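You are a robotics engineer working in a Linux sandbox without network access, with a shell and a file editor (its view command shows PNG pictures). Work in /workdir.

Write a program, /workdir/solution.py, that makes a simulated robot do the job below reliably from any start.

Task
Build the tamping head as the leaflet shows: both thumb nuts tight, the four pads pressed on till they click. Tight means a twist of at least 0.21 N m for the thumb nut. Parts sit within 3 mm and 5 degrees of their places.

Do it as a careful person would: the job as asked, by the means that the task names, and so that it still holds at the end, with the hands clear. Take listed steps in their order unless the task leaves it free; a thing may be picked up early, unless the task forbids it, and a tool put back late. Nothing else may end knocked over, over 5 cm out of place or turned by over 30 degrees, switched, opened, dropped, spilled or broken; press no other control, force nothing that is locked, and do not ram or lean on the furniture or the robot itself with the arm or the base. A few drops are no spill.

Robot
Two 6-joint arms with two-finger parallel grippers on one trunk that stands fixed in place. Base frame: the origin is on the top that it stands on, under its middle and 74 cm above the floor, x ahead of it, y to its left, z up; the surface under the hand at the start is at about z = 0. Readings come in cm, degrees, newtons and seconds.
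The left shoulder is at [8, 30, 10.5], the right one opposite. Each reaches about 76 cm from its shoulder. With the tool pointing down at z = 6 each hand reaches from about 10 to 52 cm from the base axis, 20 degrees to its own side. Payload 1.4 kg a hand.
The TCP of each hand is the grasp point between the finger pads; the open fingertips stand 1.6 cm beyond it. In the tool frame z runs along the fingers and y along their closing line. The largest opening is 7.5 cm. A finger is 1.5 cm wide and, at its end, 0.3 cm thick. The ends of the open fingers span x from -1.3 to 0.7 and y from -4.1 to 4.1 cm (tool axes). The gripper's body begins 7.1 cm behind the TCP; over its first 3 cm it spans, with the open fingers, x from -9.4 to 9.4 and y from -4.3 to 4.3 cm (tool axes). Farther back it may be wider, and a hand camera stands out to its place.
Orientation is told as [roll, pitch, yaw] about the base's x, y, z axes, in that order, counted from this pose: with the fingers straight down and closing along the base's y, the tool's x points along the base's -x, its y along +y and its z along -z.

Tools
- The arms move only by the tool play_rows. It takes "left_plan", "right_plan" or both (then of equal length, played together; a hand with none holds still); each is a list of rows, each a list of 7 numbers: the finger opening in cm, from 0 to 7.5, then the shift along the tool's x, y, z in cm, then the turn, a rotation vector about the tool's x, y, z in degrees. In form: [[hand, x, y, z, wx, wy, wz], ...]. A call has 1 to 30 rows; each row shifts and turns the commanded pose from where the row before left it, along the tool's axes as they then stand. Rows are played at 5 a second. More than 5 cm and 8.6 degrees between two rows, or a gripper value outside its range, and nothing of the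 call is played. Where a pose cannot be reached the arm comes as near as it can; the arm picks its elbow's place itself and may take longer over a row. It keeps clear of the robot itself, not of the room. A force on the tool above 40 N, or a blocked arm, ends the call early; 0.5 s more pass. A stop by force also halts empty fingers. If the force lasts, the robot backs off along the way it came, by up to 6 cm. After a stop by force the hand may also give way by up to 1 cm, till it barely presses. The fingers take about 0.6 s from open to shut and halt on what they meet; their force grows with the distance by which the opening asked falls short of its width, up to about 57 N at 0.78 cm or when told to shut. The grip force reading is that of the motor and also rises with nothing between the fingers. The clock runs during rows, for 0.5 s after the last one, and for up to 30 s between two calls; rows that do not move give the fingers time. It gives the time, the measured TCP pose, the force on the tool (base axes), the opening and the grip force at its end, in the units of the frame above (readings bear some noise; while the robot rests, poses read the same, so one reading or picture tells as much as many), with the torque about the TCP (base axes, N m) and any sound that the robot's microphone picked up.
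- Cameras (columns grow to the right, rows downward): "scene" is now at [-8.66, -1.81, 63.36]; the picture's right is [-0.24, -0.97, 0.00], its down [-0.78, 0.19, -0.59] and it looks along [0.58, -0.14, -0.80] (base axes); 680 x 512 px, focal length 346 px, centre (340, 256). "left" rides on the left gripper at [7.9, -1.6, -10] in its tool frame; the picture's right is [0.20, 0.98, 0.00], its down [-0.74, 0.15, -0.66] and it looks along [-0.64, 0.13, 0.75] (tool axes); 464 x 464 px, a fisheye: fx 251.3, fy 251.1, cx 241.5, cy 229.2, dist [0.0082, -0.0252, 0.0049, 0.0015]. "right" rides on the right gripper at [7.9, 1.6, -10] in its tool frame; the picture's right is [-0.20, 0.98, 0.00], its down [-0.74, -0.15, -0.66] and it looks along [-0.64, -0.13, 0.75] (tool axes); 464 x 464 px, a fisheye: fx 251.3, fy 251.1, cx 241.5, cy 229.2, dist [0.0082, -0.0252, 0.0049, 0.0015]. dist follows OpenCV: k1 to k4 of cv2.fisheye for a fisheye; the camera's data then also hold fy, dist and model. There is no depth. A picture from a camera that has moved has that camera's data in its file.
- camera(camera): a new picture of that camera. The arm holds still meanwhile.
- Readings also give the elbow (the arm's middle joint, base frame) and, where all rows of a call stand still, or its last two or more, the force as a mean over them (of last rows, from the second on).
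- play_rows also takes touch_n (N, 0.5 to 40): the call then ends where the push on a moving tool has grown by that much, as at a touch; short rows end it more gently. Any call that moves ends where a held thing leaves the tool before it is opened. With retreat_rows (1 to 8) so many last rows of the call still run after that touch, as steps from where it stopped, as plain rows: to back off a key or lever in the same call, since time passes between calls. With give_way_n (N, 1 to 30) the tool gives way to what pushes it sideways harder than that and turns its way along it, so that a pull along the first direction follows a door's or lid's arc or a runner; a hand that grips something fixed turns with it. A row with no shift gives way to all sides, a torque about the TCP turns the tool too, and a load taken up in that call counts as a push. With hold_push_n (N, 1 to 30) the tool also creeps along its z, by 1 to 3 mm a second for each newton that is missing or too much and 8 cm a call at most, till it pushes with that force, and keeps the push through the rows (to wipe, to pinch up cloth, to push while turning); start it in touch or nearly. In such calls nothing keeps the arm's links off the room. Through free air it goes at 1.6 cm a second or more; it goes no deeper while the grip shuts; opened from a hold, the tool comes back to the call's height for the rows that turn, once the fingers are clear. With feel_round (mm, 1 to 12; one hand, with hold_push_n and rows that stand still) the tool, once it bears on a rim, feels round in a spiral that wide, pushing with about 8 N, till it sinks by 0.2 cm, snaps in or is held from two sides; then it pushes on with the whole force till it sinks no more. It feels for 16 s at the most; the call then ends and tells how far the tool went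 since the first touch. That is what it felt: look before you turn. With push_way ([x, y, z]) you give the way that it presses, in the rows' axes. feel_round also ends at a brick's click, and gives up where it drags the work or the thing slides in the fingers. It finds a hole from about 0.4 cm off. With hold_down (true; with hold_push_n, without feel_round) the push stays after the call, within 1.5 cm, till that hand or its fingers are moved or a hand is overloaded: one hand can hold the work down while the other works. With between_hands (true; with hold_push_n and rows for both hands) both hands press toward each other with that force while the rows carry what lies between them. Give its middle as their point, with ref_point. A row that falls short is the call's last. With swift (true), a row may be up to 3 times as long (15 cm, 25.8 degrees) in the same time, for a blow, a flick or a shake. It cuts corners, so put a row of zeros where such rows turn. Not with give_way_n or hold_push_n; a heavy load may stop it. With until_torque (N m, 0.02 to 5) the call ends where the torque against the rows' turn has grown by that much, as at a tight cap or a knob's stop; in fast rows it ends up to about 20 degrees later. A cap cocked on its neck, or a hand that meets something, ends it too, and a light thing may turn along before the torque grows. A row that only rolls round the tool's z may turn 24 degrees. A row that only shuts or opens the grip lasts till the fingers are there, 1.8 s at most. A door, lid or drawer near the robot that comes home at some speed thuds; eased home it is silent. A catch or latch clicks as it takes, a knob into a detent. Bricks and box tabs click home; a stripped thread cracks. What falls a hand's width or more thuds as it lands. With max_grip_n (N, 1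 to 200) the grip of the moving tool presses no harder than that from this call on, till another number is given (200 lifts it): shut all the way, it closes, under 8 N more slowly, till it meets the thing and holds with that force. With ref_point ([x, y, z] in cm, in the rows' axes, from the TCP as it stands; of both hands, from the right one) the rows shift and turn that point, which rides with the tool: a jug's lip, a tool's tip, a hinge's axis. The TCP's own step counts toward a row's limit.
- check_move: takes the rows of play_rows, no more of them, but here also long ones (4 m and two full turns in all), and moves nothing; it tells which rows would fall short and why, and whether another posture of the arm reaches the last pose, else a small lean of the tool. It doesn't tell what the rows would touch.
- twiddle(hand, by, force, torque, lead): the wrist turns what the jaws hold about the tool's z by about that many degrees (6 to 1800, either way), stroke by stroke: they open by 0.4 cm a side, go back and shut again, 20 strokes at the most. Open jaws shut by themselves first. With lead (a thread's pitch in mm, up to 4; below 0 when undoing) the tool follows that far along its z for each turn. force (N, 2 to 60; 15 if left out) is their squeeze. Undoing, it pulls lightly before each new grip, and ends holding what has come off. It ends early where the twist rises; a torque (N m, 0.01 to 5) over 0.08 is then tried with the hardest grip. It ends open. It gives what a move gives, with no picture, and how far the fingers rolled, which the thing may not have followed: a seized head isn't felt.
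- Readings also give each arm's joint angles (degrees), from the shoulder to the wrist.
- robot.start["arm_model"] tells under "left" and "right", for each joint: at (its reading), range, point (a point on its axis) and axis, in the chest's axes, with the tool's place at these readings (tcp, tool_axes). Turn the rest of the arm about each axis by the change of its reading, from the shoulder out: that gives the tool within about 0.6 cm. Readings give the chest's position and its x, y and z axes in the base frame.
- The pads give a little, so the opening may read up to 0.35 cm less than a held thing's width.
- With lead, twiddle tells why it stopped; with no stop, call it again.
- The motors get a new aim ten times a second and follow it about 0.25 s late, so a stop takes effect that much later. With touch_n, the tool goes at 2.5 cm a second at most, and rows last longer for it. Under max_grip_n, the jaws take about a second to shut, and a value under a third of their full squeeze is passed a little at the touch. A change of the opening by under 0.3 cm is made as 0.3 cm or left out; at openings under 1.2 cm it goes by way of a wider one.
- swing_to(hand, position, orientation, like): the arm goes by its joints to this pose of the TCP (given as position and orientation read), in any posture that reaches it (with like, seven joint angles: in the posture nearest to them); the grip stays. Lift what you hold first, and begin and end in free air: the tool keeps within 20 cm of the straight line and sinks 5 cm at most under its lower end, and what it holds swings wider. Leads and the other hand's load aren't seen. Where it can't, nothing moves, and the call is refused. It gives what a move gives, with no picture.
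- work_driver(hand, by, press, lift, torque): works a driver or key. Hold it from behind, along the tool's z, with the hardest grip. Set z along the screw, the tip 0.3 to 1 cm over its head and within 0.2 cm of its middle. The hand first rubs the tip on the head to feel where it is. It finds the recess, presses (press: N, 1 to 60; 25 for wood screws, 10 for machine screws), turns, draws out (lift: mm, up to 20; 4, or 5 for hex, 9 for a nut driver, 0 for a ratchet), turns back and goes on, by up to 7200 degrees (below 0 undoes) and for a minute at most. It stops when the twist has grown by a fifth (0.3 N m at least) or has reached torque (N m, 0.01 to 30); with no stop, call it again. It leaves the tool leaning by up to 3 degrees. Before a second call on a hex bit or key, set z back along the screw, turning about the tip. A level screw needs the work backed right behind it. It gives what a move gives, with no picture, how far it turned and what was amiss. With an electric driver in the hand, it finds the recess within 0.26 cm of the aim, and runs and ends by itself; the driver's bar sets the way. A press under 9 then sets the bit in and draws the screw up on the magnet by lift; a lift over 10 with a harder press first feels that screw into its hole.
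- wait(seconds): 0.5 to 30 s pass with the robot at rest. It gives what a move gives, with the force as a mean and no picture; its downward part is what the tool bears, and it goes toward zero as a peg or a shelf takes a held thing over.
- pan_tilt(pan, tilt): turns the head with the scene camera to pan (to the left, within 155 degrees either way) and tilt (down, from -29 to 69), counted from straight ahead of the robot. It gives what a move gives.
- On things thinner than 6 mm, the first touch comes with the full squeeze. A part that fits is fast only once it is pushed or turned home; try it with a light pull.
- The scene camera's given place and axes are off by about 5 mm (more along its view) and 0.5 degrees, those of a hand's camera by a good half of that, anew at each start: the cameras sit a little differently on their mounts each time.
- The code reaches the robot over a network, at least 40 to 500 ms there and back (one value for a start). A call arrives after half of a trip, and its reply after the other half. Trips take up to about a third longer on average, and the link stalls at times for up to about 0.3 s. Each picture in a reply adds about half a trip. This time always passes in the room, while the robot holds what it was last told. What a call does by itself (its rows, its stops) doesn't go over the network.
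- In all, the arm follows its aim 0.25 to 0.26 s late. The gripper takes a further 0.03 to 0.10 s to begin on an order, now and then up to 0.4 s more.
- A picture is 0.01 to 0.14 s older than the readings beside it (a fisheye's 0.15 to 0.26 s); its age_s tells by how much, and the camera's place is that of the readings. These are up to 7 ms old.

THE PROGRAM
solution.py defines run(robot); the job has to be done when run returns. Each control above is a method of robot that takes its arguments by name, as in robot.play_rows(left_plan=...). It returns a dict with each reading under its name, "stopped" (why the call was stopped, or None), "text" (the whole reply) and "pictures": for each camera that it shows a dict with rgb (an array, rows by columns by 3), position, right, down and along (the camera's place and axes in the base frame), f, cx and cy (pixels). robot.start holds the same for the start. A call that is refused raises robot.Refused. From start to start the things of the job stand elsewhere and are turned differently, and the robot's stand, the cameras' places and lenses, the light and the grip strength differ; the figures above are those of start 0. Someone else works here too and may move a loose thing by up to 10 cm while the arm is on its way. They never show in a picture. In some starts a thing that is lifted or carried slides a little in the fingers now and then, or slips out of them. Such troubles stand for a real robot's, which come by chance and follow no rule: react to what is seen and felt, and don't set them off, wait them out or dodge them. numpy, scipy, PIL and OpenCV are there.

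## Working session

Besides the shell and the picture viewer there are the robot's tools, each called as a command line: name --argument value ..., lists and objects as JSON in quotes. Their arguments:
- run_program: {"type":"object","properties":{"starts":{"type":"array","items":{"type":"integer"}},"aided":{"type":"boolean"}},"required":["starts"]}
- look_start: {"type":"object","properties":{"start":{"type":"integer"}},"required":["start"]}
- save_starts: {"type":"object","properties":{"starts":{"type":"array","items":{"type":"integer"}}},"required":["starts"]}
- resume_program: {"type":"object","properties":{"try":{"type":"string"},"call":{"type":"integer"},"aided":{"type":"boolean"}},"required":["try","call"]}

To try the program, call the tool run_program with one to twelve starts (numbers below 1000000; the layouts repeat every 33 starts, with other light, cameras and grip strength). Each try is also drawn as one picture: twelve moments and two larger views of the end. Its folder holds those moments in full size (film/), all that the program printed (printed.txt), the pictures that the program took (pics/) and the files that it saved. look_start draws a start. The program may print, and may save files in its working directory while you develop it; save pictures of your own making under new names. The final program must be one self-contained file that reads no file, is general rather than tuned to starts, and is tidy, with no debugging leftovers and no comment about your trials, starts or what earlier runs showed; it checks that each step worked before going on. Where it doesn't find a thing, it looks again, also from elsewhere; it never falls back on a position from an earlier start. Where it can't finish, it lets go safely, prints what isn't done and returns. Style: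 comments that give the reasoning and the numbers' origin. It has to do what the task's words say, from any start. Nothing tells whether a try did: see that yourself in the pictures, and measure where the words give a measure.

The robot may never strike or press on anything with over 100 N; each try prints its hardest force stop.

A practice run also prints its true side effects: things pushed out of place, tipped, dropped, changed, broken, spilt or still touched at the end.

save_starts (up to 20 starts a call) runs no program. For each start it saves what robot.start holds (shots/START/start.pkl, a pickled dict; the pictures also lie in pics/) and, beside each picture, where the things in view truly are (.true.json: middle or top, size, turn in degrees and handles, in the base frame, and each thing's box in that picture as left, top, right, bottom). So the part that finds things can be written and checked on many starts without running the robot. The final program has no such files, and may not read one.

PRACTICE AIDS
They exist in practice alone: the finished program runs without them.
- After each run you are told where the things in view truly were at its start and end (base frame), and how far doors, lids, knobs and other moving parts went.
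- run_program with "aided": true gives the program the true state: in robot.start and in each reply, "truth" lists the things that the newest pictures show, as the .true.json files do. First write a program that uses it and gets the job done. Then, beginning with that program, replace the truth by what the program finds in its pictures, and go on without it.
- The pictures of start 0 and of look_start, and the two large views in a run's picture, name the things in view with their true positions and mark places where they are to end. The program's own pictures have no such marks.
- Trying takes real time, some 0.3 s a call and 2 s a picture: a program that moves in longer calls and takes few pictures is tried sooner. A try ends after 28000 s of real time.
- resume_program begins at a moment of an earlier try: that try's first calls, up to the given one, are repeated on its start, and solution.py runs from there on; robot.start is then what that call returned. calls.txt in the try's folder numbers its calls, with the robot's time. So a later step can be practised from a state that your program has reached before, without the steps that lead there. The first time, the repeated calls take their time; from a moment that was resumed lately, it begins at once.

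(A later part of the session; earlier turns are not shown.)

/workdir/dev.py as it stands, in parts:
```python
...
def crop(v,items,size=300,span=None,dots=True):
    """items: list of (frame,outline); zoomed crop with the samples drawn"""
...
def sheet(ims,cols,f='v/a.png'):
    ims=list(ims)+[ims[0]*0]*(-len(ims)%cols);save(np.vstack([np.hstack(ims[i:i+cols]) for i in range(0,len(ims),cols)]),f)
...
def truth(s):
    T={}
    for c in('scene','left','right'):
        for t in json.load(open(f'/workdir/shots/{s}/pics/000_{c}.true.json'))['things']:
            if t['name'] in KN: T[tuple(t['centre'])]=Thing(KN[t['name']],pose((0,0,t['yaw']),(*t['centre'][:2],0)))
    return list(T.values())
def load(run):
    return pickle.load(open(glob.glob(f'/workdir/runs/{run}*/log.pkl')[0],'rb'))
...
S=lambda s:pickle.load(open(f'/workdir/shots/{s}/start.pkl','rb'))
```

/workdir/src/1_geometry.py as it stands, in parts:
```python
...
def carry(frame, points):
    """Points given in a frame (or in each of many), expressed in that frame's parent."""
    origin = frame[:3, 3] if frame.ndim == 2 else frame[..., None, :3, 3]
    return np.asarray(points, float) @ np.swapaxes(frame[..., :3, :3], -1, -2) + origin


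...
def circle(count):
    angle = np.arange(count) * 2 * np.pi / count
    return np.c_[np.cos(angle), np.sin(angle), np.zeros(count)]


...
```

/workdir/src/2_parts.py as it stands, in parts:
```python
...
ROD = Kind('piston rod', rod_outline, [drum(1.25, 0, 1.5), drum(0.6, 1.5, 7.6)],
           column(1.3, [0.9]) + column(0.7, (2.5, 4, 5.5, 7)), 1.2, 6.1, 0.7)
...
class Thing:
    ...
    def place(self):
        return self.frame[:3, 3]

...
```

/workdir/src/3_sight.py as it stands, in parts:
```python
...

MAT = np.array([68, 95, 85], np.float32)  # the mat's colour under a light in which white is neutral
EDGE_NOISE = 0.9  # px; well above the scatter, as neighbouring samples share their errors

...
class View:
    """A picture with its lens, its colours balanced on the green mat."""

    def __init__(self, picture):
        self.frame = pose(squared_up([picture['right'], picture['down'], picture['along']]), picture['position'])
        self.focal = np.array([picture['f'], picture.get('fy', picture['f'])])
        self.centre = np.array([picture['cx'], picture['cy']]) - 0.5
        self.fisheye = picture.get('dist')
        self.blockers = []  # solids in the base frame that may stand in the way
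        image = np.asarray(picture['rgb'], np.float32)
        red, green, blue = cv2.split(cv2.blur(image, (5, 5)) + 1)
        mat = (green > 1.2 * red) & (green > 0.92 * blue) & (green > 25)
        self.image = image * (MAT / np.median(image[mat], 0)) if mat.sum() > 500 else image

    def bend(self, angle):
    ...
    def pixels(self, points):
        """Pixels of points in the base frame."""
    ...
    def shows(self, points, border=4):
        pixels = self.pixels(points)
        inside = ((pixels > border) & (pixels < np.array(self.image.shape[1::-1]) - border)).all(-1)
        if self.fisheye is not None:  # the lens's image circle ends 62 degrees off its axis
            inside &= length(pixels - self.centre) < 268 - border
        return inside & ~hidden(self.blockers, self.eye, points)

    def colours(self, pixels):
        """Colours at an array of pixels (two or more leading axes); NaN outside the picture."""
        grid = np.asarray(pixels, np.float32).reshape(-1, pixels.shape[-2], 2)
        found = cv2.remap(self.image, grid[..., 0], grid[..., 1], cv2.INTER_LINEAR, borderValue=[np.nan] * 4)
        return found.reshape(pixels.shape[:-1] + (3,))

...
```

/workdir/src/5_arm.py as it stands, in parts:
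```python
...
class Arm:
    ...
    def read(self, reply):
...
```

```bash
cd /workdir && cat src/7_plan.py src/9_job.py e1.py e2.py
```

```text
# ---------------------------------------------------------------------------- planning

# The camera mast stands at the origin and leans back to the head.
MAST = [Solid(drum(6.0, 0, 3.0)), Solid(np.vstack([drum(3.2, 0, 30), drum(3.2, 60, 70, -9)]))]
TUCKED = np.array([0, -60, 122, 76, 90, 0.0])  # the hand drawn in over its shoulder
RAISED = np.array([0, -12, 78, 70, 90, 0.0])  # the hand about 30 cm ahead of its shoulder and as high
ROOMY = 4.0  # cm; more clearance than this is not told apart
LEANS = np.arange(-30, 51, 10)


def clearance(balls, solids, floor=0.0):
    """For each posture, the least gap from its balls to the solids and to a floor."""
    centres, radii = balls
    radii = np.broadcast_to(radii, centres.shape[:-1])
    gaps = np.minimum(centres[..., 2] - radii - floor, ROOMY)
    lowest, highest = centres - radii[..., None] - ROOMY, centres + radii[..., None] + ROOMY
    for solid in solids:
        near = ((highest > solid.corners.min(0)) & (lowest < solid.corners.max(0))).all(-1)
        gaps[near] = np.minimum(gaps[near], solid.distance(centres[near]) - radii[near])
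    return gaps.min(-1)


def room(arm, joints, balls, solids, floor):
    """The clearance of an arm, also that of its hand and load from its own foot and upper arm."""
    centres, radii = balls
    gaps = clearance(balls, solids, floor)
    shoulder, elbow = np.moveaxis(arm.linkage.hinges(joints)[0][..., None, 1:3, :], -2, 0)
    for start, end, radius in (arm.linkage.points[0] * (1, 1, 0), shoulder, 5.5), (shoulder, elbow, 4.5):
        span, offsets = end - start, centres[..., :-ARM_BALLS, :] - start
        share = np.clip((offsets * span).sum(-1) / (span * span).sum(-1), 0, 1)
        gaps = np.minimum(gaps, (length(offsets - share[..., None] * span) - radius - radii[:-ARM_BALLS]).min(-1))
    return gaps


def arm_solids(arm):
    """An arm where it now is, as an obstacle for the other one."""
    centres, radii = arm.balls(arm.joints, WIDE_OPEN, arm.held)
    corners = centres[:, None] + radii[:, None, None] * np.vstack([np.eye(3), -np.eye(3)]) * 1.2
    foot = drum(6.5, 0, 16) + arm.linkage.points[0] * (1, 1, 0)
    pieces = corners[:-ARM_BALLS], corners[-6:], np.vstack([corners[-ARM_BALLS:-5].reshape(-1, 3), foot])
    return [Solid(piece.reshape(-1, 3)) for piece in pieces]


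def grips(kind):
    """Tool poses in a part's frame, by lean and by yaw. The hand may lean about the line along
    which its fingers close: their faces stay upright, and it reaches farther and higher."""
    yaws = np.array([0, 180]) if kind is PLATE else np.arange(0, 360, 10)
    leaning = shift(z=kind.grip) @ pose(turns(Y, -LEANS) @ DOWN) @ shift(*-PINCH)
    return pose(turns(Z, yaws)) @ leaning[:, None]


def effort(arm, tools, lifts, opening, solids):
    """How awkward each tool pose is, with those straight above it; infinite where it won't do."""
    joints = arm.linkage.solve(np.stack([shift(z=lift) @ tools for lift in lifts]))
    leeway = arm.linkage.leeway(joints - arm.errors[:6]).min(0)
    gaps = np.zeros(leeway.shape)
    reached = leeway > (2.5 if arm.calibrated else 5)
    if reached.any():
        gaps[reached] = room(arm, joints[:, reached], arm.balls(joints[:, reached], opening), solids, -1.2).min(0)
    cost = (np.maximum(16 - leeway, 0) / 8) ** 2 + (np.maximum(1.3 - gaps, 0) / 0.5) ** 2
    cost += np.nan_to_num((joints[0, ..., 5] / 150) ** 2 + ((joints[0, ..., 4] - 90) / 60) ** 2)
    return np.where(gaps > 0.15, cost, np.inf)


def route(arm, goal, solids):
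    """Postures that lead to a goal posture with room to spare, and high over the parts on a long way."""
    start = arm.joints

    def lifted(joints):
        return [joints] + [joints + (hub - joints) * share * (PITCH if share < 1 else [0, 1, 1, 1, 1, 1])
                           for hub in (RAISED, TUCKED) for share in (0.25, 0.5, 0.75, 1)]

    def duration(stops):
        return abs(np.diff(stops, axis=0) * (1.5, 1.5, 1, 0.7, 0.5, 0.4)).max(1).sum()

    tries = [np.array([start, up, down, goal]) for up in lifted(start) for down in lifted(goal)]
    best, least = None, -np.inf
    for stops in sorted(tries, key=duration):
        path = np.vstack([np.linspace(a, b, int(duration([a, b]) / 3) + 2)[1:] for a, b in zip(stops, stops[1:])
                          if duration([a, b]) > 0] or [goal[None]])
        postures = np.vstack([start, path])
        centres, radii = arm.balls(postures, arm.opening, arm.held)
        gaps, heights = room(arm, postures, (centres, radii), solids, -3), (centres[..., 2] - radii).min(1)
        # Near its ends the way may be as tight and as low as they are.
        ways = [length(centres[:, 0] - centres[end, 0]) for end in (0, -1)]
        wanted = np.minimum.reduce([gaps[0] + 0.25 * ways[0], gaps[-1] + 0.25 * ways[1], 0 * gaps + 3.2])
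        high = np.minimum.reduce([heights[0] + 0.4 * ways[0] - 1.5, heights[-1] + 0.4 * ways[1] - 1.5, 0 * gaps + 11])
        spare = min((gaps - wanted).min() + 0.2, (heights - high).min())
        if spare >= 0:
            return path
        if spare > least and gaps.min() > min(gaps[0], gaps[-1], 1.2) - 0.2 and heights.min() > min(*heights[[0, -1]], 3) - 0.3:
            best, least = path, spare
    if best is None:
        raise Trouble(f'there is no clear way for the {arm.side} arm')
    return best


def lookouts(arm, points, solids, count, distances):
    """Postures, unlike each other, from which the hand's camera sees all the points, with ample room."""
    draws = np.random.default_rng(0).uniform(-1, 1, (6000, 6))
    joints = (0, 25, 70, 55, 90, 0) + draws * (25, 50, 55, 28, 35, 105)
    joints[:, 0] += arm.linkage.swivel_to(points.mean(0))
    cameras = arm.linkage.place(joints) @ arm.mount
    local = carry(inv(cameras), points)
    off = np.degrees(np.arccos(unit(local)[..., 2])).max(1)
    away = length(local.mean(1))
    steep = (cameras[:, 2, 3] - points[:, 2].mean()) / away
    cost = np.maximum(off - 38, 0) / 3 + abs(away - np.clip(away, *distances)) / 4 + np.maximum(0.6 - steep, 0) * 12
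    order = [i for i in np.argsort(cost)[:600] if off[i] < 50]
    balls = arm.balls(joints[order], WIDE_OPEN)
    order = np.array(order, int)[(room(arm, joints[order], balls, solids, 8) >= ROOMY) & (arm.linkage.leeway(joints[order]) > 4)]
    if not len(order):
        return []
    joints, cost = joints[order], cost[order]
    chosen = [np.argmin(cost + off[order] / 20)]
    while len(chosen) < min(count, len(joints)):
        apart = length((joints[:, None] - joints[chosen]) * (1, 1.5, 1.5, 1.5, 1.2, 0.6)).min(1)
        chosen.append(np.argmax(apart - 20 * cost))
    return joints[chosen]


# ---------------------------------------------------------------------------- the job

def standing(spread, turn=0.01):
    """The covariance of a thing that stands flat on the mat."""
    return deviations(spread, spread, 0.02, 0.1, 0.1, turn)


def upright(frame):
    return pose((0, 0, heading(frame[:3, 0])), frame[:3, 3])


class Job:
    def __init__(self, robot):
        self.robot = robot
        self.arms = [SeeingArm(robot, side) for side in ('left', 'right')]
        self.loose = []  # parts on the mat
        self.fitted = []  # parts on the manifold, in its frame
        self.furniture = list(MAST)

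    # ---- what is where

    def loose_solids(self, without=None):
        return [solid for thing in self.loose if thing is not without for solid in thing.solids()]

    def work(self):
        return [Thing(MANIFOLD, np.eye(4))] + self.fitted

    def solids(self, arm, without=None):
        work = [] if arm.manifold is None else self.work()
        return self.loose_solids(without) + [solid for thing in work if thing is not without
                                             for solid in thing.solids(arm.manifold)]

    def obstacles(self, arm, without=None):
        other = self.arms[arm is self.arms[0]]
        return self.solids(arm, without) + self.furniture + arm_solids(other)

    # ---- getting about

    def travel(self, arm, goal):
        if not arm.follow(route(arm, goal, self.obstacles(arm))):
            raise Trouble(f'the {arm.side} arm was stopped on its way')

    def park(self, arm, outward=25):
        aside = np.sign(arm.linkage.points[0, 1]) * outward
        swivel = arm.linkage.swivel_to(arm.linkage.points[0] + turns(Z, aside) @ X)
        self.travel(arm, np.r_[swivel, TUCKED[1:]])

    def calibrate(self, arm):
        ends = carry(arm.manifold, box((-15.5, 15.5), [0], [DECK]))
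        fingers, seen = False, 0
        for joints in lookouts(arm, ends, self.obstacles(arm), 7, (15, 28)):
            self.travel(arm, joints)
            view = arm.look(self.solids(arm))
            fingers = fingers or arm.sight_fingers(view)
            seen += self.sight_work(arm, view) is not None
        if not fingers or seen < 4:
            raise Trouble(f'the {arm.side} camera does not make out the manifold')
        arm.calibrated = True

    def sight_work(self, arm, view):
        blockers = view.blockers
        view.blockers = arm.in_the_way() + self.loose_solids() + (arm.held.solids(arm.tool) if arm.held else [])
        seen = arm.sight_manifold(view, joint_outline(self.work()))
        view.blockers = blockers
        return seen

    # ---- taking a part

    def refine(self, arm, thing, spread):
        """Looks at a part on the mat to find just where it stands."""
        view = arm.look(self.solids(arm, thing))
        fit = arm.sight(view, thing.frame, thing.kind.outline, standing(spread, 2 * spread * (thing.kind is PLATE) + 0.01))
        if not fit.good(0.5):
            raise Trouble(f'the {thing.kind.name} is not where it was')
        thing.frame = upright(fit.frame)

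    def pick(self, arm, thing, grip):
        kind = thing.kind
        arm.opening = min(kind.width + 2.6, WIDE_OPEN)
        self.travel(arm, arm.linkage.solve(shift(z=4.5) @ thing.frame @ grip))
        self.refine(arm, thing, 0.8)
        arm.anchor()
        n=self.robot.n
        arm.settle(thing.frame @ grip, PINCH, 1.0, within=0.3)
        self.refine(arm, thing, 0.15)
        goal = thing.frame @ grip
        ok = arm.settle(goal, PINCH, 1.0, within=0.1, span=10.0 * (kind is PLATE))
        for _ in range(3):
            arm.lower(PINCH, carry(goal, PINCH)[2])
            print('  pick miss', ok, self.robot.n-n, to_step(inv(thing.frame) @ arm.tool @ inv(grip))[3:], carry(arm.tool, PINCH) - carry(goal, PINCH))
            if abs(carry(arm.tool, PINCH)[2] - carry(goal, PINCH)[2]) < 0.17:
                break
        arm.set_opening(0, max_grip_n=GRIP)
        print('  gap', arm.gap, arm.reply[arm.side + '_gripper_force'], carry(arm.tool, PINCH) - carry(goal, PINCH))
        self.loose.remove(thing)
        arm.held = Thing(kind, inv(arm.tool) @ thing.frame)
        arm.held.frame[1, 3] = 0
        self.sight_held(arm, arm.look(self.solids(arm)))
        arm.glide(shift(z=4) @ arm.tool)

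    def sight_held(self, arm, view):
        held = arm.held
        axes = held.frame[:3, :3].T @ Y  # the fingers' closing line in the part's frame
        across = np.outer(axes, axes)
        spread = np.zeros((6, 6))
        spread[:3, :3] = 0.04 ** 2 * across + 0.2 ** 2 * (np.eye(3) - across)
        spread[3:, 3:] = 2.0 ** 2 * across + 0.4 ** 2 * (np.eye(3) - across)
        pinch = carry(inv(held.frame), PINCH)
        lever = np.eye(6)
        lever[:3, 3:] = np.radians(np.cross(np.eye(3), pinch))
        fit = arm.sight(view, arm.tool @ held.frame, held.kind.outline, lever @ spread @ lever.T, in_hand=True)
        new = inv(arm.tool) @ fit.frame
        print('  held', to_step(inv(held.frame) @ new), '%.2f %d' % (fit.share, fit.count), 'sd', np.sqrt(np.diag(fit.covariance)))
        if fit.good(0.4):
            held.frame = new
        return fit.good(0.4)
GRIP = 50
import json
def stub(job,s):
    KN={'cylinder barrel':BARREL,'piston rod':ROD,'tamping pad':PAD,'thumb nut':NUT,'guide plate':PLATE,'air manifold':MANIFOLD}
    for t in json.load(open(f'/workdir/shots/{s}/pics/000_scene.true.json'))['things']:
        T=Thing(KN[t['name']],pose((0,0,t['yaw']),(*t['centre'][:2],0)))
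        if T.kind is MANIFOLD:
            for a in job.arms: a.manifold=T.frame.copy();a.loosen(.8,1.2)
        else: job.loose.append(T)
    job.furniture+= [Solid(box((54,75),(-39,7),(0,27))),Solid(box((33,41),(5,26),(0,1.8)))]
def plan(job,kind,seat,lift,near=None,leans=None):
    best=(np.inf,);G=grips(kind)
    for a in job.arms:
        pl=effort(a,a.manifold@seat@G,(0,lift),kind.width+1,job.solids(a)+job.furniture).min(1)
        for t in job.loose:
            if t.kind is not kind: continue
            pk=effort(a,t.frame@G,(0,4.5),min(7.5,kind.width+2.6),job.solids(a,t)+job.furniture)
            c=pk+pl[:,None]+((LEANS[:,None]-10)/20)**2;i=np.unravel_index(np.argmin(c),c.shape)
            if c[i]<best[0]: best=(c[i],a,t,G[i],LEANS[i[0]])
    print('plan',kind.name,best[0],best[1].side,best[2].place,best[4]);return best[1:4]
def hover(job,a,seat,entry,lift,aside=0):
    yaws=pose(turns(Z,np.array([0,180]) if a.held.kind is PLATE else np.arange(0,360,10)))
    c=effort(a,a.manifold@seat@yaws@inv(a.held.frame),(0,lift),a.gap+1,job.obstacles(a));seat=seat@yaws[np.argmin(c)];print('hover cost',c.min())
    goal=shift(z=lift)@a.manifold@seat@inv(a.held.frame)
    job.travel(a,a.linkage.solve(goal@shift(0,-aside*np.sign(a.mount[1,3]),0)))
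    return seat
def aimat(job,a):
    v=a.look(job.solids(a));job.sight_held(a,v);old=a.manifold
    M=job.sight_work(a,v);print('  work',None if M is None else to_step(inv(old)@M),'%.2f %d'%(v.rec['fits'][-1]['share'],v.rec['fits'][-1]['count']))
    return a.manifold if M is None else M
def off(a,S): return to_step(inv(S)@a.tool@a.held.frame)
def press(a,F,tip):
    c=a.bearing(carry(a.tool,tip),-F*Z);a.steady(list(np.linspace(a.command,c,4)[1:]),free=False)
def leave(job,a,seat):
    kind=a.held.kind;a.relax()
    a.set_opening(kind.width+1.2);a.held=None;job.fitted.append(Thing(kind,seat))
    a.glide(shift(z=3)@a.tool)
def fetch(job,kind,seat,entry,aside=0):
    a,t,g=plan(job,kind,seat,entry+1.6)
    o=job.arms[a is job.arms[0]]
    if o.reading[1]>-50: job.park(o)
    job.pick(a,t,g);return a,hover(job,a,seat,entry,entry+1.6,aside)
def peck(job,a,seat,entry,depth,span=0,looks=2):
    for i in range(looks):
        S=aimat(job,a)@seat;tip=a.held.place;n=job.robot.n
        ok=a.settle(shift(z=entry)@S@inv(a.held.frame),tip,.8,within=.05 if i==looks-1 else .3,span=span);print('settle',ok,job.robot.n-n,off(a,S))
    a.lower(tip,S[2,3]+entry-depth,free=False);print('lower',off(a,S),a.reply[a.side+'_contact_force'])
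    return S
def stroke_plan(job,a,S):
    yaws=-np.arange(0,720,8.);G=shift(z=1.2)@pose(turns(Y,-np.array([0,10,20,30]))@DOWN)@shift(0,0,-PINCH[2])
    T=pose(np.eye(3),S[:3,3])@pose(turns(Z,yaws))@G[:,None]
    c=effort(a,T,(0,.8),4.4,job.obstacles(a));best=(0,)
    for k in range(len(G)):
        q=a.linkage.solve(T[k]);ok=np.isfinite(c[k])
        for i in range(45):
            j=i
            while j<min(i+27,89) and ok[j] and ok[j+1] and abs(q[j+1]-q[j]).max()<20: j+=1
            sc=(j-i)-2*k-.3*c[k,i:j+1].mean() if j>i else 0
            if sc>best[0]: best=(sc,k,T[k,i:j+1])
    print('stroke',best[1],len(best[2])*8-8);return best[2]
def nutz(job,a,S,z):
    v=a.look();M=job.sight_work(a,v);M=a.manifold if M is None else M
    S=M@inv(a.manifold)@S;f=a.sight(v,S@shift(z=z),nut_outline,deviations(.03,.03,.3,.1,.1,.01));print('   nut z',(inv(S)@f.frame)[:3,3],'%.2f'%f.share)
def strokes(job,a,S,z,count,first=True,grip=10):
    T=stroke_plan(job,a,S);h=a.side
    k=np.argmin([length(to_step(inv(a.tool)@t)[3:]) for t in T]);print('from',k,len(T))
    for i in range(count):
        P=a.linkage.solve(shift(z=z)@T)
        if i or not first:
            a.opening=4.4;c=a.lead(a.linkage.solve(shift(z=z)@T[:k+1][::-1]));a.play([a.nudged(np.zeros(6))]*2+c+[c[-1]])
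            e=to_step(inv(shift(z=z)@T[0])@a.tool)[:3];k=0
        else: e=0
        a.set_opening(0,max_grip_n=grip);g=a.gap
        a.play(a.lead(P[k+1:]));z=max(z-.12*8*(len(T)-1-k)/360,0);k=len(T)-1
        print(i,'z %.2f'%z,e,g,to_step(inv(shift(z=z)@T[k])@a.tool)[:3],a.reply[h+'_wrist_torque'],(a.command-a.reading)[5].round(2))
        a.held=None
        if i%2==0: nutz(job,a,S,z)
    return T
```

```bash
cd /workdir && cat e3.py e4.py dev.py tail.py build.sh; ls runs | tr '\n' ' '
```

```text
def main(robot):
    job=restore(robot,'023_start0','nuton');a=job.arms[1];a.held=None;a.read(robot.resumed);robot.n=481
    a.command=a.reading;a.set_opening(4.6);a.anchor();job.fitted.append(Thing(NUT,shift(STUDS[1],0,PLATE_TOP+.1)));a.glide(shift(z=2.5)@a.tool)
    global LEANS;LEANS=np.array([10])
    a,seat=fetch(job,NUT,shift(STUDS[0],0,PLATE_TOP),1.3)
    S=peck(job,a,seat,1.3,.7);a.look()
    mark(job,'nuton')
    if off(a,S)[2]>1: return
    strokes(job,a,S,.75,16)
    mark(job,'nutdown')
def main(robot):
    job=Job(robot);P=[]
    for a in job.arms: a.anchor()
    for out,pans in ((20,((-75,55),(0,50),(75,55),(-140,69),(140,69))),(-25,((-50,62),(50,62)))):
        for a in job.arms: job.park(a,out)
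        for pan,tilt in pans:
            robot.pan_tilt(pan=pan,tilt=tilt);P.append((robot.camera(camera='scene')['pictures']['scene'],[a.reading for a in job.arms]))
    LOG['scenes']=P
import glob,pickle,json,time
for _f in sorted(glob.glob('/workdir/src/[0-9]*.py')): exec(compile(open(_f).read(),_f,'exec'))
from PIL import Image
np.set_printoptions(precision=2,suppress=True,linewidth=170)
def save(a,f): Image.fromarray(np.clip(a,0,255).astype(np.uint8)).save(f)
def crop(v,items,size=300,span=None,dots=True):
    """items: list of (frame,outline); zoomed crop with the samples drawn"""
    D=[(v.visible(f,o),*v.drawn(f,v.visible(f,o))) for f,o in items];P=np.vstack([d[1] for d in D])
    if not len(P): return np.zeros((size,size,3),np.uint8)
    c=(P.min(0)+P.max(0))/2;span=span or (P.max(0)-P.min(0)).max()*1.25+8;k=size/span
    A=np.array([[k,0,size/2-k*c[0]],[0,k,size/2-k*c[1]]]);im=np.clip(cv2.warpAffine(v.image,A,(size,size),flags=cv2.INTER_CUBIC),0,255).astype(np.uint8)
    for e,p,n in D:
        if not len(e) or not dots: continue
        f,st=v.edges_near(p,n,e[:,9:],2);ok=(st>1)&(abs(((f-p)*n).sum(1))<1)
        for q,o in zip(p,ok): cv2.circle(im,tuple(np.int32((q@A[:,:2].T+A[:,2])*16)),16,(0,255,0) if o else (255,0,0),-1,cv2.LINE_AA,4)
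    return im
def sheet(ims,cols,f='v/a.png'):
    ims=list(ims)+[ims[0]*0]*(-len(ims)%cols);save(np.vstack([np.hstack(ims[i:i+cols]) for i in range(0,len(ims),cols)]),f)
KN={'cylinder barrel':BARREL,'piston rod':ROD,'tamping pad':PAD,'thumb nut':NUT,'guide plate':PLATE,'air manifold':MANIFOLD}

def truth(s):
    T={}
    for c in('scene','left','right'):
        for t in json.load(open(f'/workdir/shots/{s}/pics/000_{c}.true.json'))['things']:
            if t['name'] in KN: T[tuple(t['centre'])]=Thing(KN[t['name']],pose((0,0,t['yaw']),(*t['centre'][:2],0)))
    return list(T.values())
def load(run):
    return pickle.load(open(glob.glob(f'/workdir/runs/{run}*/log.pkl')[0],'rb'))
def asview(r,k=-1):
    v=View(r['pic']);f=r['fits'][k] if r['fits'] else None
    v.frame=f['camera'] if f else r['tool']@r['mount']
    if f: v.blockers=[Solid(*b) for b in f['blockers']]
    return v
def show(r,ks=None,size=300,span=None,dots=True):
    """a recorded view with its recorded fits; ks: which fits to zoom on (None: whole picture)"""
    im=View(r['pic']).image;F=r['fits'] if ks is None else [r['fits'][k] for k in ks]
    P=np.vstack([f['px'] for f in F]+[np.zeros((0,2))])
    if ks is None or not len(P): c=np.array([232,232.]);span=464
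    else: c=(P.min(0)+P.max(0))/2;span=span or (P.max(0)-P.min(0)).max()*1.3+10
    k=size/span;A=np.array([[k,0,size/2-k*c[0]],[0,k,size/2-k*c[1]]]);im=np.clip(cv2.warpAffine(im,A,(size,size),flags=cv2.INTER_CUBIC),0,255).astype(np.uint8)
    for f in F if dots else []:
        for q,o in zip(f['px'],f['ok']): cv2.circle(im,tuple(np.int32((q@A[:,:2].T+A[:,2])*16)),14,(0,255,0) if o else (255,0,0),-1,cv2.LINE_AA,4)
    cv2.putText(im,str(r['n']),(2,12),0,.4,(255,255,0));return im
def lags(L,start=None):
    """per play_rows call: side, n, commands (all rows), reading before, reading after, reply"""
    start=start or list(L['marks'].values())[0]['start'];out=[];K={h:Linkage(start,h) for h in('left','right')};C={};Q={}
    rd=lambda r,h:pose(Rotation.from_euler('xyz',r[h+'_orientation'],degrees=True).as_matrix()@DOWN,r[h+'_position'])
    for n,k,kw,r in L['calls']:
        if k=='swing_to': h=kw['hand'];C[h]=pose(Rotation.from_euler('xyz',kw['orientation'],degrees=True).as_matrix()@DOWN,kw['position']);Q[h]=K[h].solve(rd(r,h))
        if k=='play_rows':
            h='left' if 'left_plan' in kw else 'right';cs=[]
            if h not in C: continue
            for row in kw[h+'_plan']: C[h]=C[h]@to_pose(np.array(row[1:]));cs.append(C[h])
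            q=K[h].solve(rd(r,h));out.append(dict(h=h,n=n,c=K[h].solve(np.array(cs)),q0=Q[h],q=q,r=r,K=K[h]));Q[h]=q
            if 'now the measured' in r['text']: C[h]=rd(r,h)
    return out
def plot(x,y,c=None,ylim=None,title='',size=(230,260),xlim=None):
    W,H=size;im=np.full((H,W,3),255,np.uint8);x=np.asarray(x,float);y=np.asarray(y,float);xl=xlim or (x.min(),x.max()+1e-6);yl=ylim or (y.min(),y.max()+1e-6)
    fx=lambda a:int(8+(a-xl[0])/(xl[1]-xl[0])*(W-16));fy=lambda a:int(H-14-(a-yl[0])/(yl[1]-yl[0])*(H-28))
    for g in np.arange(np.ceil(yl[0]*2),yl[1]*2+.01)/2 if yl[1]-yl[0]<6 else np.linspace(*yl,5): cv2.line(im,(0,fy(g)),(W,fy(g)),(150,)*3 if g==0 else (225,)*3)
    for i in range(len(x)): cv2.circle(im,(fx(x[i]),fy(y[i])),2,c[i] if c else (0,0,0),-1)
    cv2.putText(im,f'{title} y{yl[0]:.1f}..{yl[1]:.1f}',(2,11),0,.38,(0,0,0));cv2.putText(im,f'x {xl[0]:.2f}..{xl[1]:.2f}',(2,H-3),0,.38,(0,0,0));im[:,-1]=0;return im
def lagrows(L,start,m=None):
    """(side,n,joint,direction,lag,load) for joints that ended a call moving"""
    K={h:Linkage(start,h) for h in('left','right')};out=[]
    rd=lambda r,h:pose(Rotation.from_euler('xyz',r[h+'_orientation'],degrees=True).as_matrix()@DOWN,r[h+'_position'])
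    C={h:K[h].place(a['command']) for h,a in zip(('left','right'),m['arms'])} if m else {};Q={h:a['reading'] for h,a in zip(('left','right'),m['arms'])} if m else {}
    for n,k,kw,r in L['calls']:
        if k=='swing_to': h=kw['hand'];C[h]=pose(Rotation.from_euler('xyz',kw['orientation'],degrees=True).as_matrix()@DOWN,kw['position']);Q[h]=K[h].solve(rd(r,h))
        if k!='play_rows': continue
        h='left' if 'left_plan' in kw else 'right'
        if h not in C: continue
        cs=[C[h]]
        for row in kw[h+'_plan']: C[h]=C[h]@to_pose(np.array(row[1:]));cs.append(C[h])
        cs=K[h].solve(np.array(cs));q=K[h].solve(rd(r,h))
        if 'now the measured' in r['text']: C[h]=rd(r,h)
        elif 'out of reach' not in r['text']:
            for j in range(6):
                d=np.diff(cs[:,j]);d=d[:-4] if j==1 and len(d)>4 else d;d=d[abs(d)>.02]
                if len(d) and abs(q[j]-Q[h][j])>.5 and (np.sign(d[-3:])==np.sign(q[j]-Q[h][j])).all(): out.append((h=='right',n,j,np.sign(d[-1]),cs[-1,j]-q[j],K[h].loads(q)[j],abs(d[-1]),len(cs)-1))
        Q[h]=q
    return np.array(out,float)
def trace(L,st,m,h,lo,hi):
    K=Linkage(st,h);a=m['arms'][h=='right'] if m else None;C=K.place(a['command']) if m else None;Q=a['reading'] if m else None
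    rd=lambda r:pose(Rotation.from_euler('xyz',r[h+'_orientation'],degrees=True).as_matrix()@DOWN,r[h+'_position'])
    for n,k,kw,r in L['calls']:
        if k=='swing_to' and kw['hand']==h: C=pose(Rotation.from_euler('xyz',kw['orientation'],degrees=True).as_matrix()@DOWN,kw['position']);Q=K.solve(rd(r))
        if k!='play_rows' or h+'_plan' not in kw: continue
        c0=K.solve(C)
        for row in kw[h+'_plan']: C=C@to_pose(np.array(row[1:]))
        q=K.solve(rd(r));c=K.solve(C)
        if lo<=n<=hi: print(n,len(kw[h+'_plan']),'dc',c-c0,'dq',q-Q,'lag',c-q)
        Q=q
        if 'now the measured' in r['text']: C=rd(r)
S=lambda s:pickle.load(open(f'/workdir/shots/{s}/start.pkl','rb'))


# ======== development harness
import pickle, time, traceback
np.set_printoptions(precision=2, suppress=True, linewidth=170)
LOG = dict(calls=[], views=[], marks={})
KINDS = {k.name: k for k in (MANIFOLD, BARREL, ROD, PLATE, NUT, PAD)}
class Rec:
    def __init__(s, robot): s._r = robot; s.n = 0; s.start = robot.start; s.Refused = robot.Refused
    def __getattr__(s, k):
        f = getattr(s._r, k)
        def g(**kw):
            r = f(**kw); s.n += 1
            LOG['calls'].append((s.n, k, kw, {a: b for a, b in r.items() if a not in ('pictures', 'truth')}))
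            if k == 'camera': s.pic = r['pictures'][kw['camera']]
            odd = [l for l in r['text'].split('\n') if l and l.split(':')[0] not in r and 'allow a turn' not in l]
            if odd and k != 'camera': print('  #%d %s' % (s.n, k), ' | '.join(odd)[:420])
            return r
        return g
_look = SeeingArm.look
def look(self, *a, **k):
    v = _look(self, *a, **k)
    v.rec = dict(n=self.robot.n, side=self.side, pic=self.robot.pic, tool=self.tool, mount=self.mount, gap=self.gap, fits=[],
                 manifold=self.manifold, held=self.held and (self.held.kind.name, self.held.frame))
    LOG['views'].append(v.rec); return v
SeeingArm.look = look
_find = View.find
def find(self, expected, outline, spread):
    f = _find(self, expected, outline, spread)
    if hasattr(self, 'rec'):
        e = self.visible(f.frame, outline); p, n = self.drawn(f.frame, e)
        ok = np.zeros(0, bool)
        if len(e):
            q, st = self.edges_near(p, n, e[:, 9:], 2); ok = (st > 1) & (abs(((q - p) * n).sum(1)) < 1)
        self.rec['fits'].append(dict(name=outline.__name__, camera=self.frame, expected=expected, spread=spread, frame=f.frame, cov=f.covariance, share=f.share, count=f.count, px=p, ok=ok,
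                                     blockers=[(b.corners, b.planes) for b in self.blockers]))
    return f
View.find = find
def th(t): return t and (t.kind.name, t.frame.copy())
def mark(job, name):
    LOG['marks'][name] = dict(n=job.robot.n, start=job.robot.start, loose=[th(t) for t in job.loose], fitted=[th(t) for t in job.fitted], furniture=[s.corners for s in job.furniture],
        arms=[dict(state=a.state.copy(), spread=a.spread.copy(), manifold=a.manifold, calibrated=a.calibrated, opening=a.opening, command=a.command, reading=a.reading, gap=a.gap, habit=a.habit, held=th(a.held)) for a in job.arms])
    print('MARK', name, 'call', job.robot.n)
def restore(robot, folder, name):
    m = pickle.load(open('/workdir/runs/%s/log.pkl' % folder, 'rb'))['marks'][name]
    robot.resumed = robot.start; robot.start = m['start']; robot.n = m['n']; job = Job(robot); T = lambda t: t and Thing(KINDS[t[0]], t[1])
    job.loose, job.fitted, job.furniture = [T(t) for t in m['loose']], [T(t) for t in m['fitted']], [Solid(c) for c in m['furniture']]
    for a, d in zip(job.arms, m['arms']):
        a.state[:] = d.pop('state'); d['held'] = T(d['held']); d.pop('band', 0); a.__dict__.update(d)
    return job
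def run(robot):
    robot = Rec(robot); t = time.time()
    try: main(robot)
    except Exception: print(traceback.format_exc()[-1500:])
    print('calls', robot.n, 'real %.0f' % (time.time() - t))
    pickle.dump(LOG, open('log.pkl', 'wb'))
#!/bin/bash
# build.sh -> final solution.py ; build.sh exp.py -> with the dev harness and an experiment
cd /workdir; cat src/[0-9]*.py > solution.py
if [ -n "$1" ]; then cat tail.py "$@" >> solution.py; fi
python -m py_compile solution.py
003_start20 004_start0 005_start0 006_start10 006_start20 006_start30 006_start5 007_start0 008_start0 009_start0 010_start0 011_start0 012_start6 013_start6 014_start0 015_start0 016_start0 017_start0 018_start0 019_start0 020_start0 020_start6 021_start0 022_start0 023_start0 024_start0 025_start0 026_start0 027_start0 028_start13 028_start14 028_start17 028_start2 028_start22 028_start24 028_start8 028_start9 
```

```bash
cd /workdir && cat > t.py <<'E'
from dev import *
L=load('028_start17')
ims=[cv2.resize(np.clip(View(p).image,0,255).astype(np.uint8),(510,384),interpolation=cv2.INTER_AREA) for p,_ in L['scenes']]
sheet(ims[:3]+ims[3:7],3)
for p,r in L['scenes']: print(p['position'],p['along'],p['f'])
E
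python t.py; cat shots/17/pics/000_scene.true.json | head -c 1500
```

```text
[-14.09  -7.15  63.16] [ 0.15 -0.55 -0.82] 353.2
[-8.08 -0.   63.84] [ 0.64 -0.   -0.77] 353.2
[-14.09   7.16  63.17] [ 0.15  0.55 -0.82] 353.2
[-20.37  -3.67  61.58] [-0.28 -0.23 -0.93] 353.2
[-20.38   3.67  61.58] [-0.28  0.23 -0.93] 353.2
[-11.77  -5.06  62.32] [ 0.3  -0.36 -0.88] 353.2
[-11.75   5.05  62.32] [ 0.3   0.36 -0.88] 353.2
{"time_s": 0.0, "things": [{"name": "air manifold", "centre": [37.5, -16.3, 5.0], "size": [31.0, 6.8, 9.9], "yaw": 127.0, "tilt": 0, "foot_top_z": [0.0, 9.9], "box": [339, 119, 463, 227]}, {"name": "cylinder barrel", "centre": [6.4, 5.4, 2.5], "size": [3.2, 3.2, 5.0], "yaw": -108.0, "tilt": 0, "foot_top_z": [0.0, 5.0], "box": [291, 309, 312, 334]}, {"name": "piston rod", "centre": [22.8, 30.5, 3.8], "size": [2.4, 2.4, 7.6], "yaw": 100.0, "tilt": 0, "foot_top_z": [0.0, 7.6], "box": [154, 228, 181, 255]}, {"name": "cylinder barrel", "centre": [13.0, 1.7, 2.5], "size": [3.2, 3.2, 5.0], "yaw": 58.0, "tilt": 0, "foot_top_z": [0.0, 5.0], "box": [312, 272, 331, 298]}, {"name": "piston rod", "centre": [4.7, -17.3, 3.8], "size": [2.4, 2.4, 7.6], "yaw": 170.0, "tilt": 0, "foot_top_z": [0.0, 7.6], "box": [423, 314, 445, 336]}, {"name": "cylinder barrel", "centre": [-0.6, 15.7, 2.5], "size": [3.2, 3.2, 5.0], "yaw": -57.0, "tilt": 0, "foot_top_z": [0.0, 5.0], "box": [224, 354, 251, 379]}, {"name": "piston rod", "centre": [39.9, -5.2, 3.8], "size": [2.4, 2.4, 7.6], "yaw": -130.0, "tilt": 0, "foot_top_z": [0.0, 7.6], "box": [345, 148, 356, 178]}, {"name": "cylinder barrel", "centre": [-5.8, -6.9, 2.5], "size": [3.2, 3.2, 5.0], "yaw": 17.0, "tilt": 0, "foot_top_z": [0.0, 5.0], "box": [368, 382, 391, 406]}, {"name": "piston rod", "centre": [35.7, 0.0, 3.8], "size": [2.4, 2.4,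 7.6], "yaw": -35.0, "tilt": 0, "foot_top_z": [0.0, 7.6], "box": [322, 165, 333, 195]}, {"name": "guide plate", "centre
```

View /workdir/v/a.png

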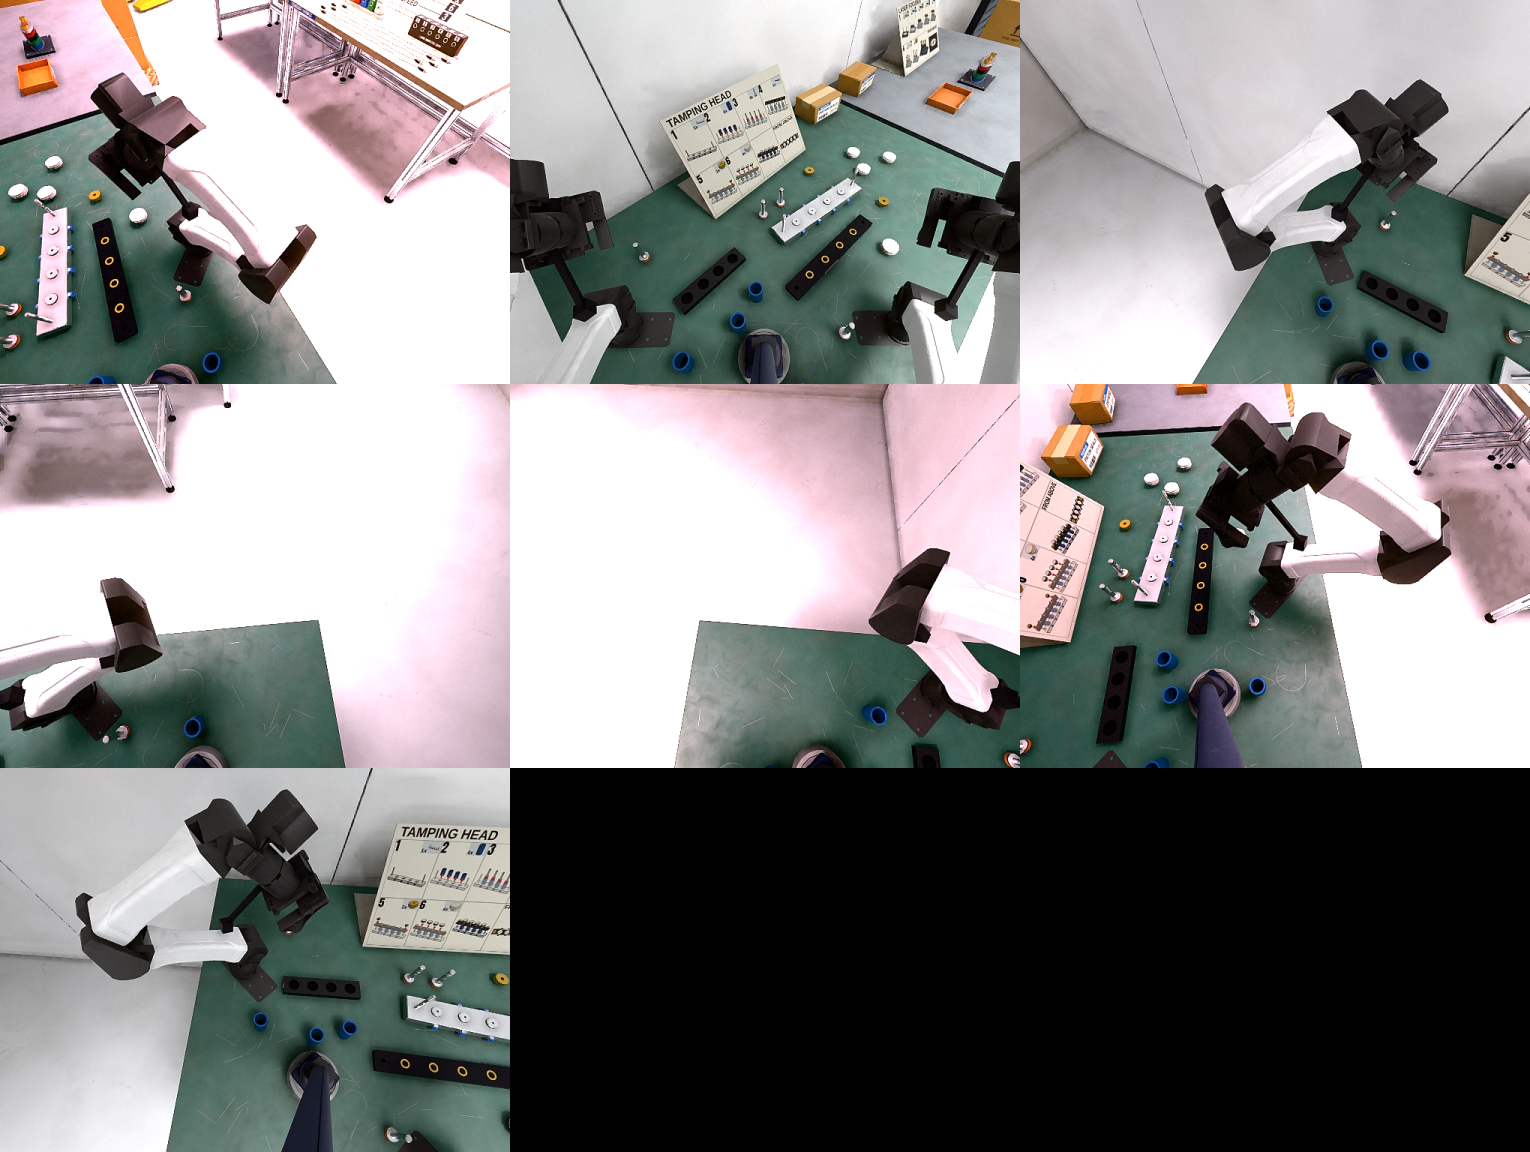

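```bash
cd /workdir && cat > t.py <<'E'
from dev import *
for s in (17,8,22):
    L=load(f'028_start{s}')
    for p,_ in L['scenes']:
        im=np.asarray(p['rgb'],np.float32);r,g,b=cv2.split(cv2.blur(im,(5,5))+1);mat=(g>1.2*r)&(g>.92*b)&(g>25)
        print(s,mat.mean().round(2),np.median(im[mat],0),np.percentile(im[mat],[10,90],axis=0).ravel(),'all',np.percentile(im.reshape(-1,3),[50,95],axis=0).ravel())
ims=[]
for s in (17,8,22):
    L=load(f'028_start{s}')
    ims+=[cv2.resize(L['scenes'][k][0]['rgb'],(408,307),interpolation=cv2.INTER_AREA) for k in (5,1,6)]
sheet(ims,3)
E
python t.py
```

```text
17 0.21 [29. 49. 40.] [15. 34. 25. 56. 76. 66.] all [107.  99.  98. 242. 232. 231.]
17 0.28 [59. 79. 70.] [ 34.  54.  45. 101. 127. 116.] all [120. 127. 118. 215. 204. 200.]
17 0.2 [57. 78. 68.] [36. 57. 47. 75. 95. 85.] all [164. 157. 154. 216. 207. 206.]
17 0.15 [39. 59. 49.] [18. 37. 28. 61. 78. 69.] all [156. 149. 149. 246. 237. 236.]
17 0.16 [33. 53. 44.] [20. 40. 31. 61. 77. 69.] all [135. 128. 127. 242. 233. 232.]
17 0.29 [35. 56. 46.] [22. 42. 33. 64. 83. 74.] all [ 78.  82.  75. 244. 235. 235.]
17 0.25 [62. 83. 73.] [ 36.  56.  46.  82. 102.  92.] all [154. 148. 145. 207. 198. 197.]
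8 0.19 [66. 95. 85.] [ 47.  74.  65.  89. 118. 109.] all [150. 152. 156. 237. 242. 242.]
8 0.23 [52. 82. 72.] [34. 60. 51. 67. 95. 86.] all [168. 169. 166. 216. 221. 221.]
8 0.23 [65. 94. 84.] [ 46.  73.  64.  86. 116. 106.] all [161. 162. 160. 229. 234. 235.]
8 0.16 [ 69. 100.  90.] [ 48.  75.  66.  89. 119. 110.] all [132. 138. 141. 226. 230. 231.]
8 0.17 [ 72. 102.  92.] [ 51.  78.  69.  88. 119. 109.] all [139. 146. 150. 227. 232. 234.]
8 0.26 [ 70. 101.  91.] [ 46.  72.  63.  91. 119. 110.] all [133. 139. 143. 232. 237. 237.]
8 0.24 [68. 98. 88.] [ 46.  73.  64.  89. 119. 110.] all [157. 160. 160. 228. 233. 234.]
22 0.22 [63. 90. 77.] [ 36.  59.  47.  91. 119. 105.] all [136. 137. 134. 255. 255. 255.]
22 0.31 [64. 91. 78.] [ 42.  65.  52.  93. 122. 108.] all [115. 127. 114. 229. 226. 220.]
22 0.2 [64. 91. 78.] [ 43.  67.  54.  78. 103.  90.] all [206. 203. 198. 231. 229. 225.]
22 0.13 [ 75. 100.  87.] [ 38.  61.  49.  96. 120. 107.] all [223. 220. 216. 255. 255. 254.]
22 0.13 [65. 92. 78.] [ 47.  73.  60.  95. 118. 106.] all [217. 213. 209. 255. 255. 255.]
22 0.32 [67. 95. 81.] [ 45.  69.  57.  91. 116. 103.] all [ 93. 105.  95. 255. 255. 255.]
22 0.27 [66. 93. 80.] [ 42.  66.  54.  91. 116. 103.] all [192. 189. 182. 228. 226. 222.]
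```

View /workdir/v/a.png

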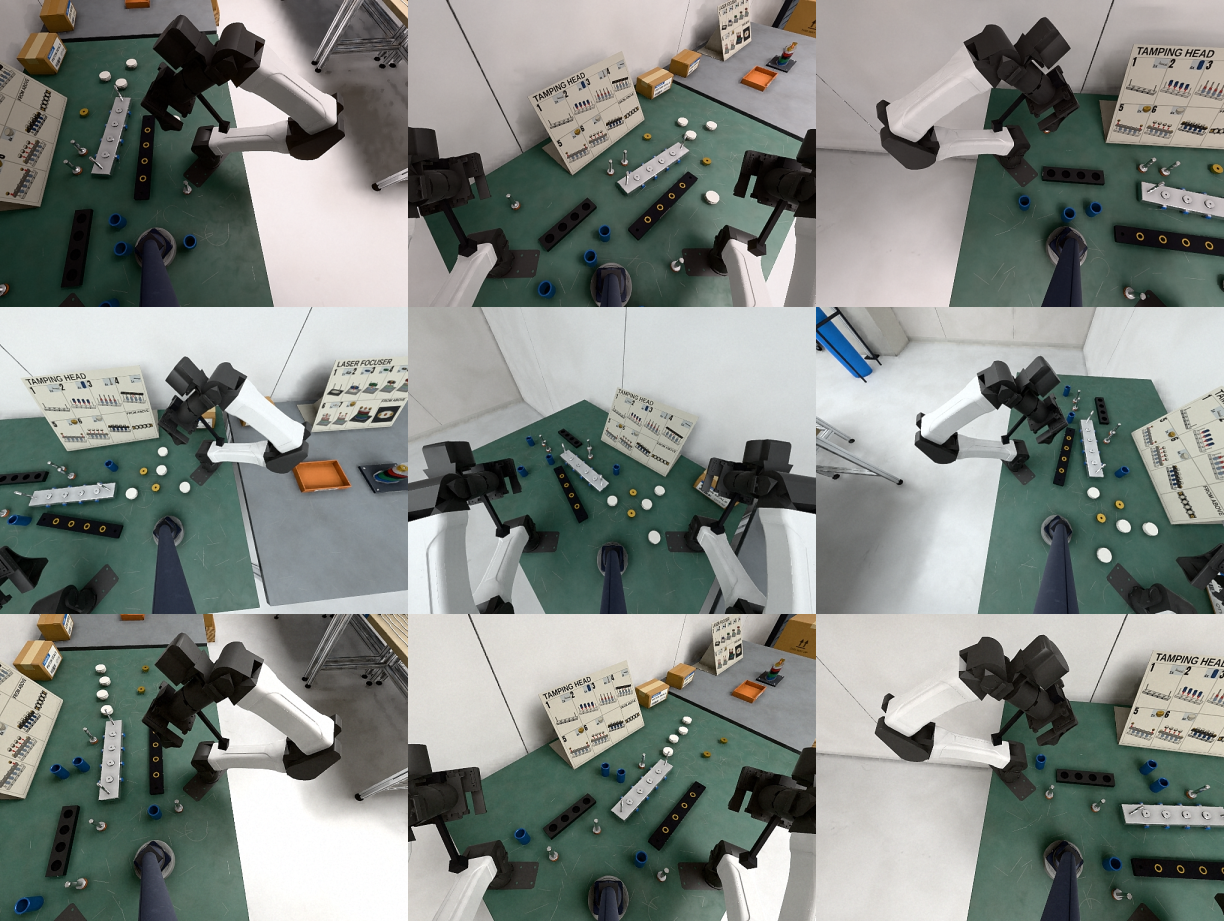

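```bash
cd /workdir && cat > t.py <<'E'
from dev import *
R={}
for s in range(33):
    st=S(s)
    for c in('scene','left','right'):
        p=st['pictures'][c];im=np.asarray(p['rgb'],np.float32);bl=cv2.blur(im,(5,5))+1;r,g,b=cv2.split(bl)
        mat=(g-r>10)&(g>.95*b)&(g>1.12*r)
        wh=(bl.min(-1)>120)&(bl.max(-1)<245)&(bl.max(-1)<1.15*bl.min(-1))
        if mat.sum()<500: continue
        m=np.median(im[mat],0);w=np.median(im[wh],0) if wh.sum()>100 else np.full(3,np.nan)
        R.setdefault(c=='scene',[]).append([*m,np.median((g-r)[mat]),np.median((g-b)[mat]),w[0]/w[1],w[2]/w[1]])
for k in R: print(k);print(np.nanpercentile(R[k],[0,10,50,90,100],axis=0))
# part colours in the raw scene pictures
C={}
for s in range(33):
    p=S(s)['pictures']['scene'];v=View(p);v.image=np.asarray(p['rgb'],np.float32)
    for t in truth(s):
        pts={'barrel':[(0,0,2.5)],'pad':[(0,0,2.5)],'thumb nut':circle(8)*1.0+(0,0,1.7),'guide plate':[(x,0,1.2) for x in(-12,-6,0,6,12)],'manifold':[(x,0,2.4) for x in(-12,-6,0,6,12)],'piston rod':circle(8)*.8+(0,0,1.5)}[t.kind.name]
        C.setdefault(t.kind.name,[]).append(np.median(v.colours(v.pixels(carry(t.frame,pts))[None])[0],0))
for k in C: print(k,np.nanpercentile(C[k],[10,25,50,75,90],axis=0).round().tolist())
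E
python t.py
```

```text
True
[[ 38.    61.    50.    20.24   4.08   0.96   0.92]
 [ 52.4   77.4   65.8   21.87   8.78   0.98   0.93]
 [ 68.    94.    82.    25.28  14.16   1.02   0.97]
 [ 83.   108.6   91.8   30.46  18.66   1.05   1.  ]
 [ 86.   111.    95.    31.8   20.88   1.07   1.04]]
False
[[ 44.    65.    51.    16.76   3.44   0.95   0.89]
 [ 52.5   77.    66.    19.96   7.94   0.98   0.92]
 [ 67.    91.    76.75  25.28  13.92   1.02   0.95]
 [ 80.5  106.5   93.    30.24  17.9    1.06   0.99]
 [101.   131.   106.    33.92  25.64   1.08   1.03]]
manifold [[142.0, 138.0, 137.0], [149.0, 154.0, 158.0], [179.0, 177.0, 171.0], [193.0, 191.0, 184.0], [213.0, 207.0, 196.0]]
barrel [[0.0, 12.0, 17.0], [0.0, 22.0, 38.0], [2.0, 35.0, 65.0], [19.0, 47.0, 83.0], [39.0, 77.0, 115.0]]
piston rod [[43.0, 59.0, 48.0], [77.0, 76.0, 71.0], [102.0, 105.0, 100.0], [126.0, 124.0, 118.0], [153.0, 146.0, 137.0]]
guide plate [[5.0, 6.0, 6.0], [9.0, 10.0, 9.0], [12.0, 11.0, 14.0], [18.0, 16.0, 18.0], [21.0, 21.0, 22.0]]
pad [[176.0, 173.0, 164.0], [204.0, 200.0, 189.0], [226.0, 219.0, 207.0], [244.0, 234.0, 220.0], [251.0, 244.0, 232.0]]
thumb nut [[79.0, 76.0, 29.0], [97.0, 89.0, 40.0], [136.0, 116.0, 51.0], [168.0, 138.0, 62.0], [190.0, 156.0, 74.0]]
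```

```bash
cd /workdir && python - <<'E'
import re
s=open('src/3_sight.py').read()
s=s.replace("MAT = np.array([68, 95, 85], np.float32)  # the mat's colour under a light in which white is neutral\n","MAT_GREEN = 94  # the mat's green in a well exposed picture\n")
s=s.replace('"""A picture with its lens, its colours balanced on the green mat."""','"""A picture with its lens, its brightness evened out by that of the green mat."""')
s=s.replace("""        mat = (green > 1.2 * red) & (green > 0.92 * blue) & (green > 25)
        self.image = image * (MAT / np.median(image[mat], 0)) if mat.sum() > 500 else image
""","""        mat = (green > red + 10) & (green > 1.12 * red) & (green > 0.95 * blue)
        self.image = image * float(np.clip(MAT_GREEN / np.median(green[mat]), 0.8, 1.35)) if mat.sum() > 500 else image
""")
open('src/3_sight.py','w').write(s)
E
cat > t.py <<'E'
from dev import *
ims=[]
for s in range(0,33,3):
    v=View(S(s)['pictures']['scene'])
    for t in truth(s):
        if t.kind is ROD and v.shows(t.place[None],15)[0]: ims.append(crop(v,[(t.frame,rod_outline)],120,44,False))
sheet(ims[:40],10)
E
python t.py
```

```text
(no output)
```

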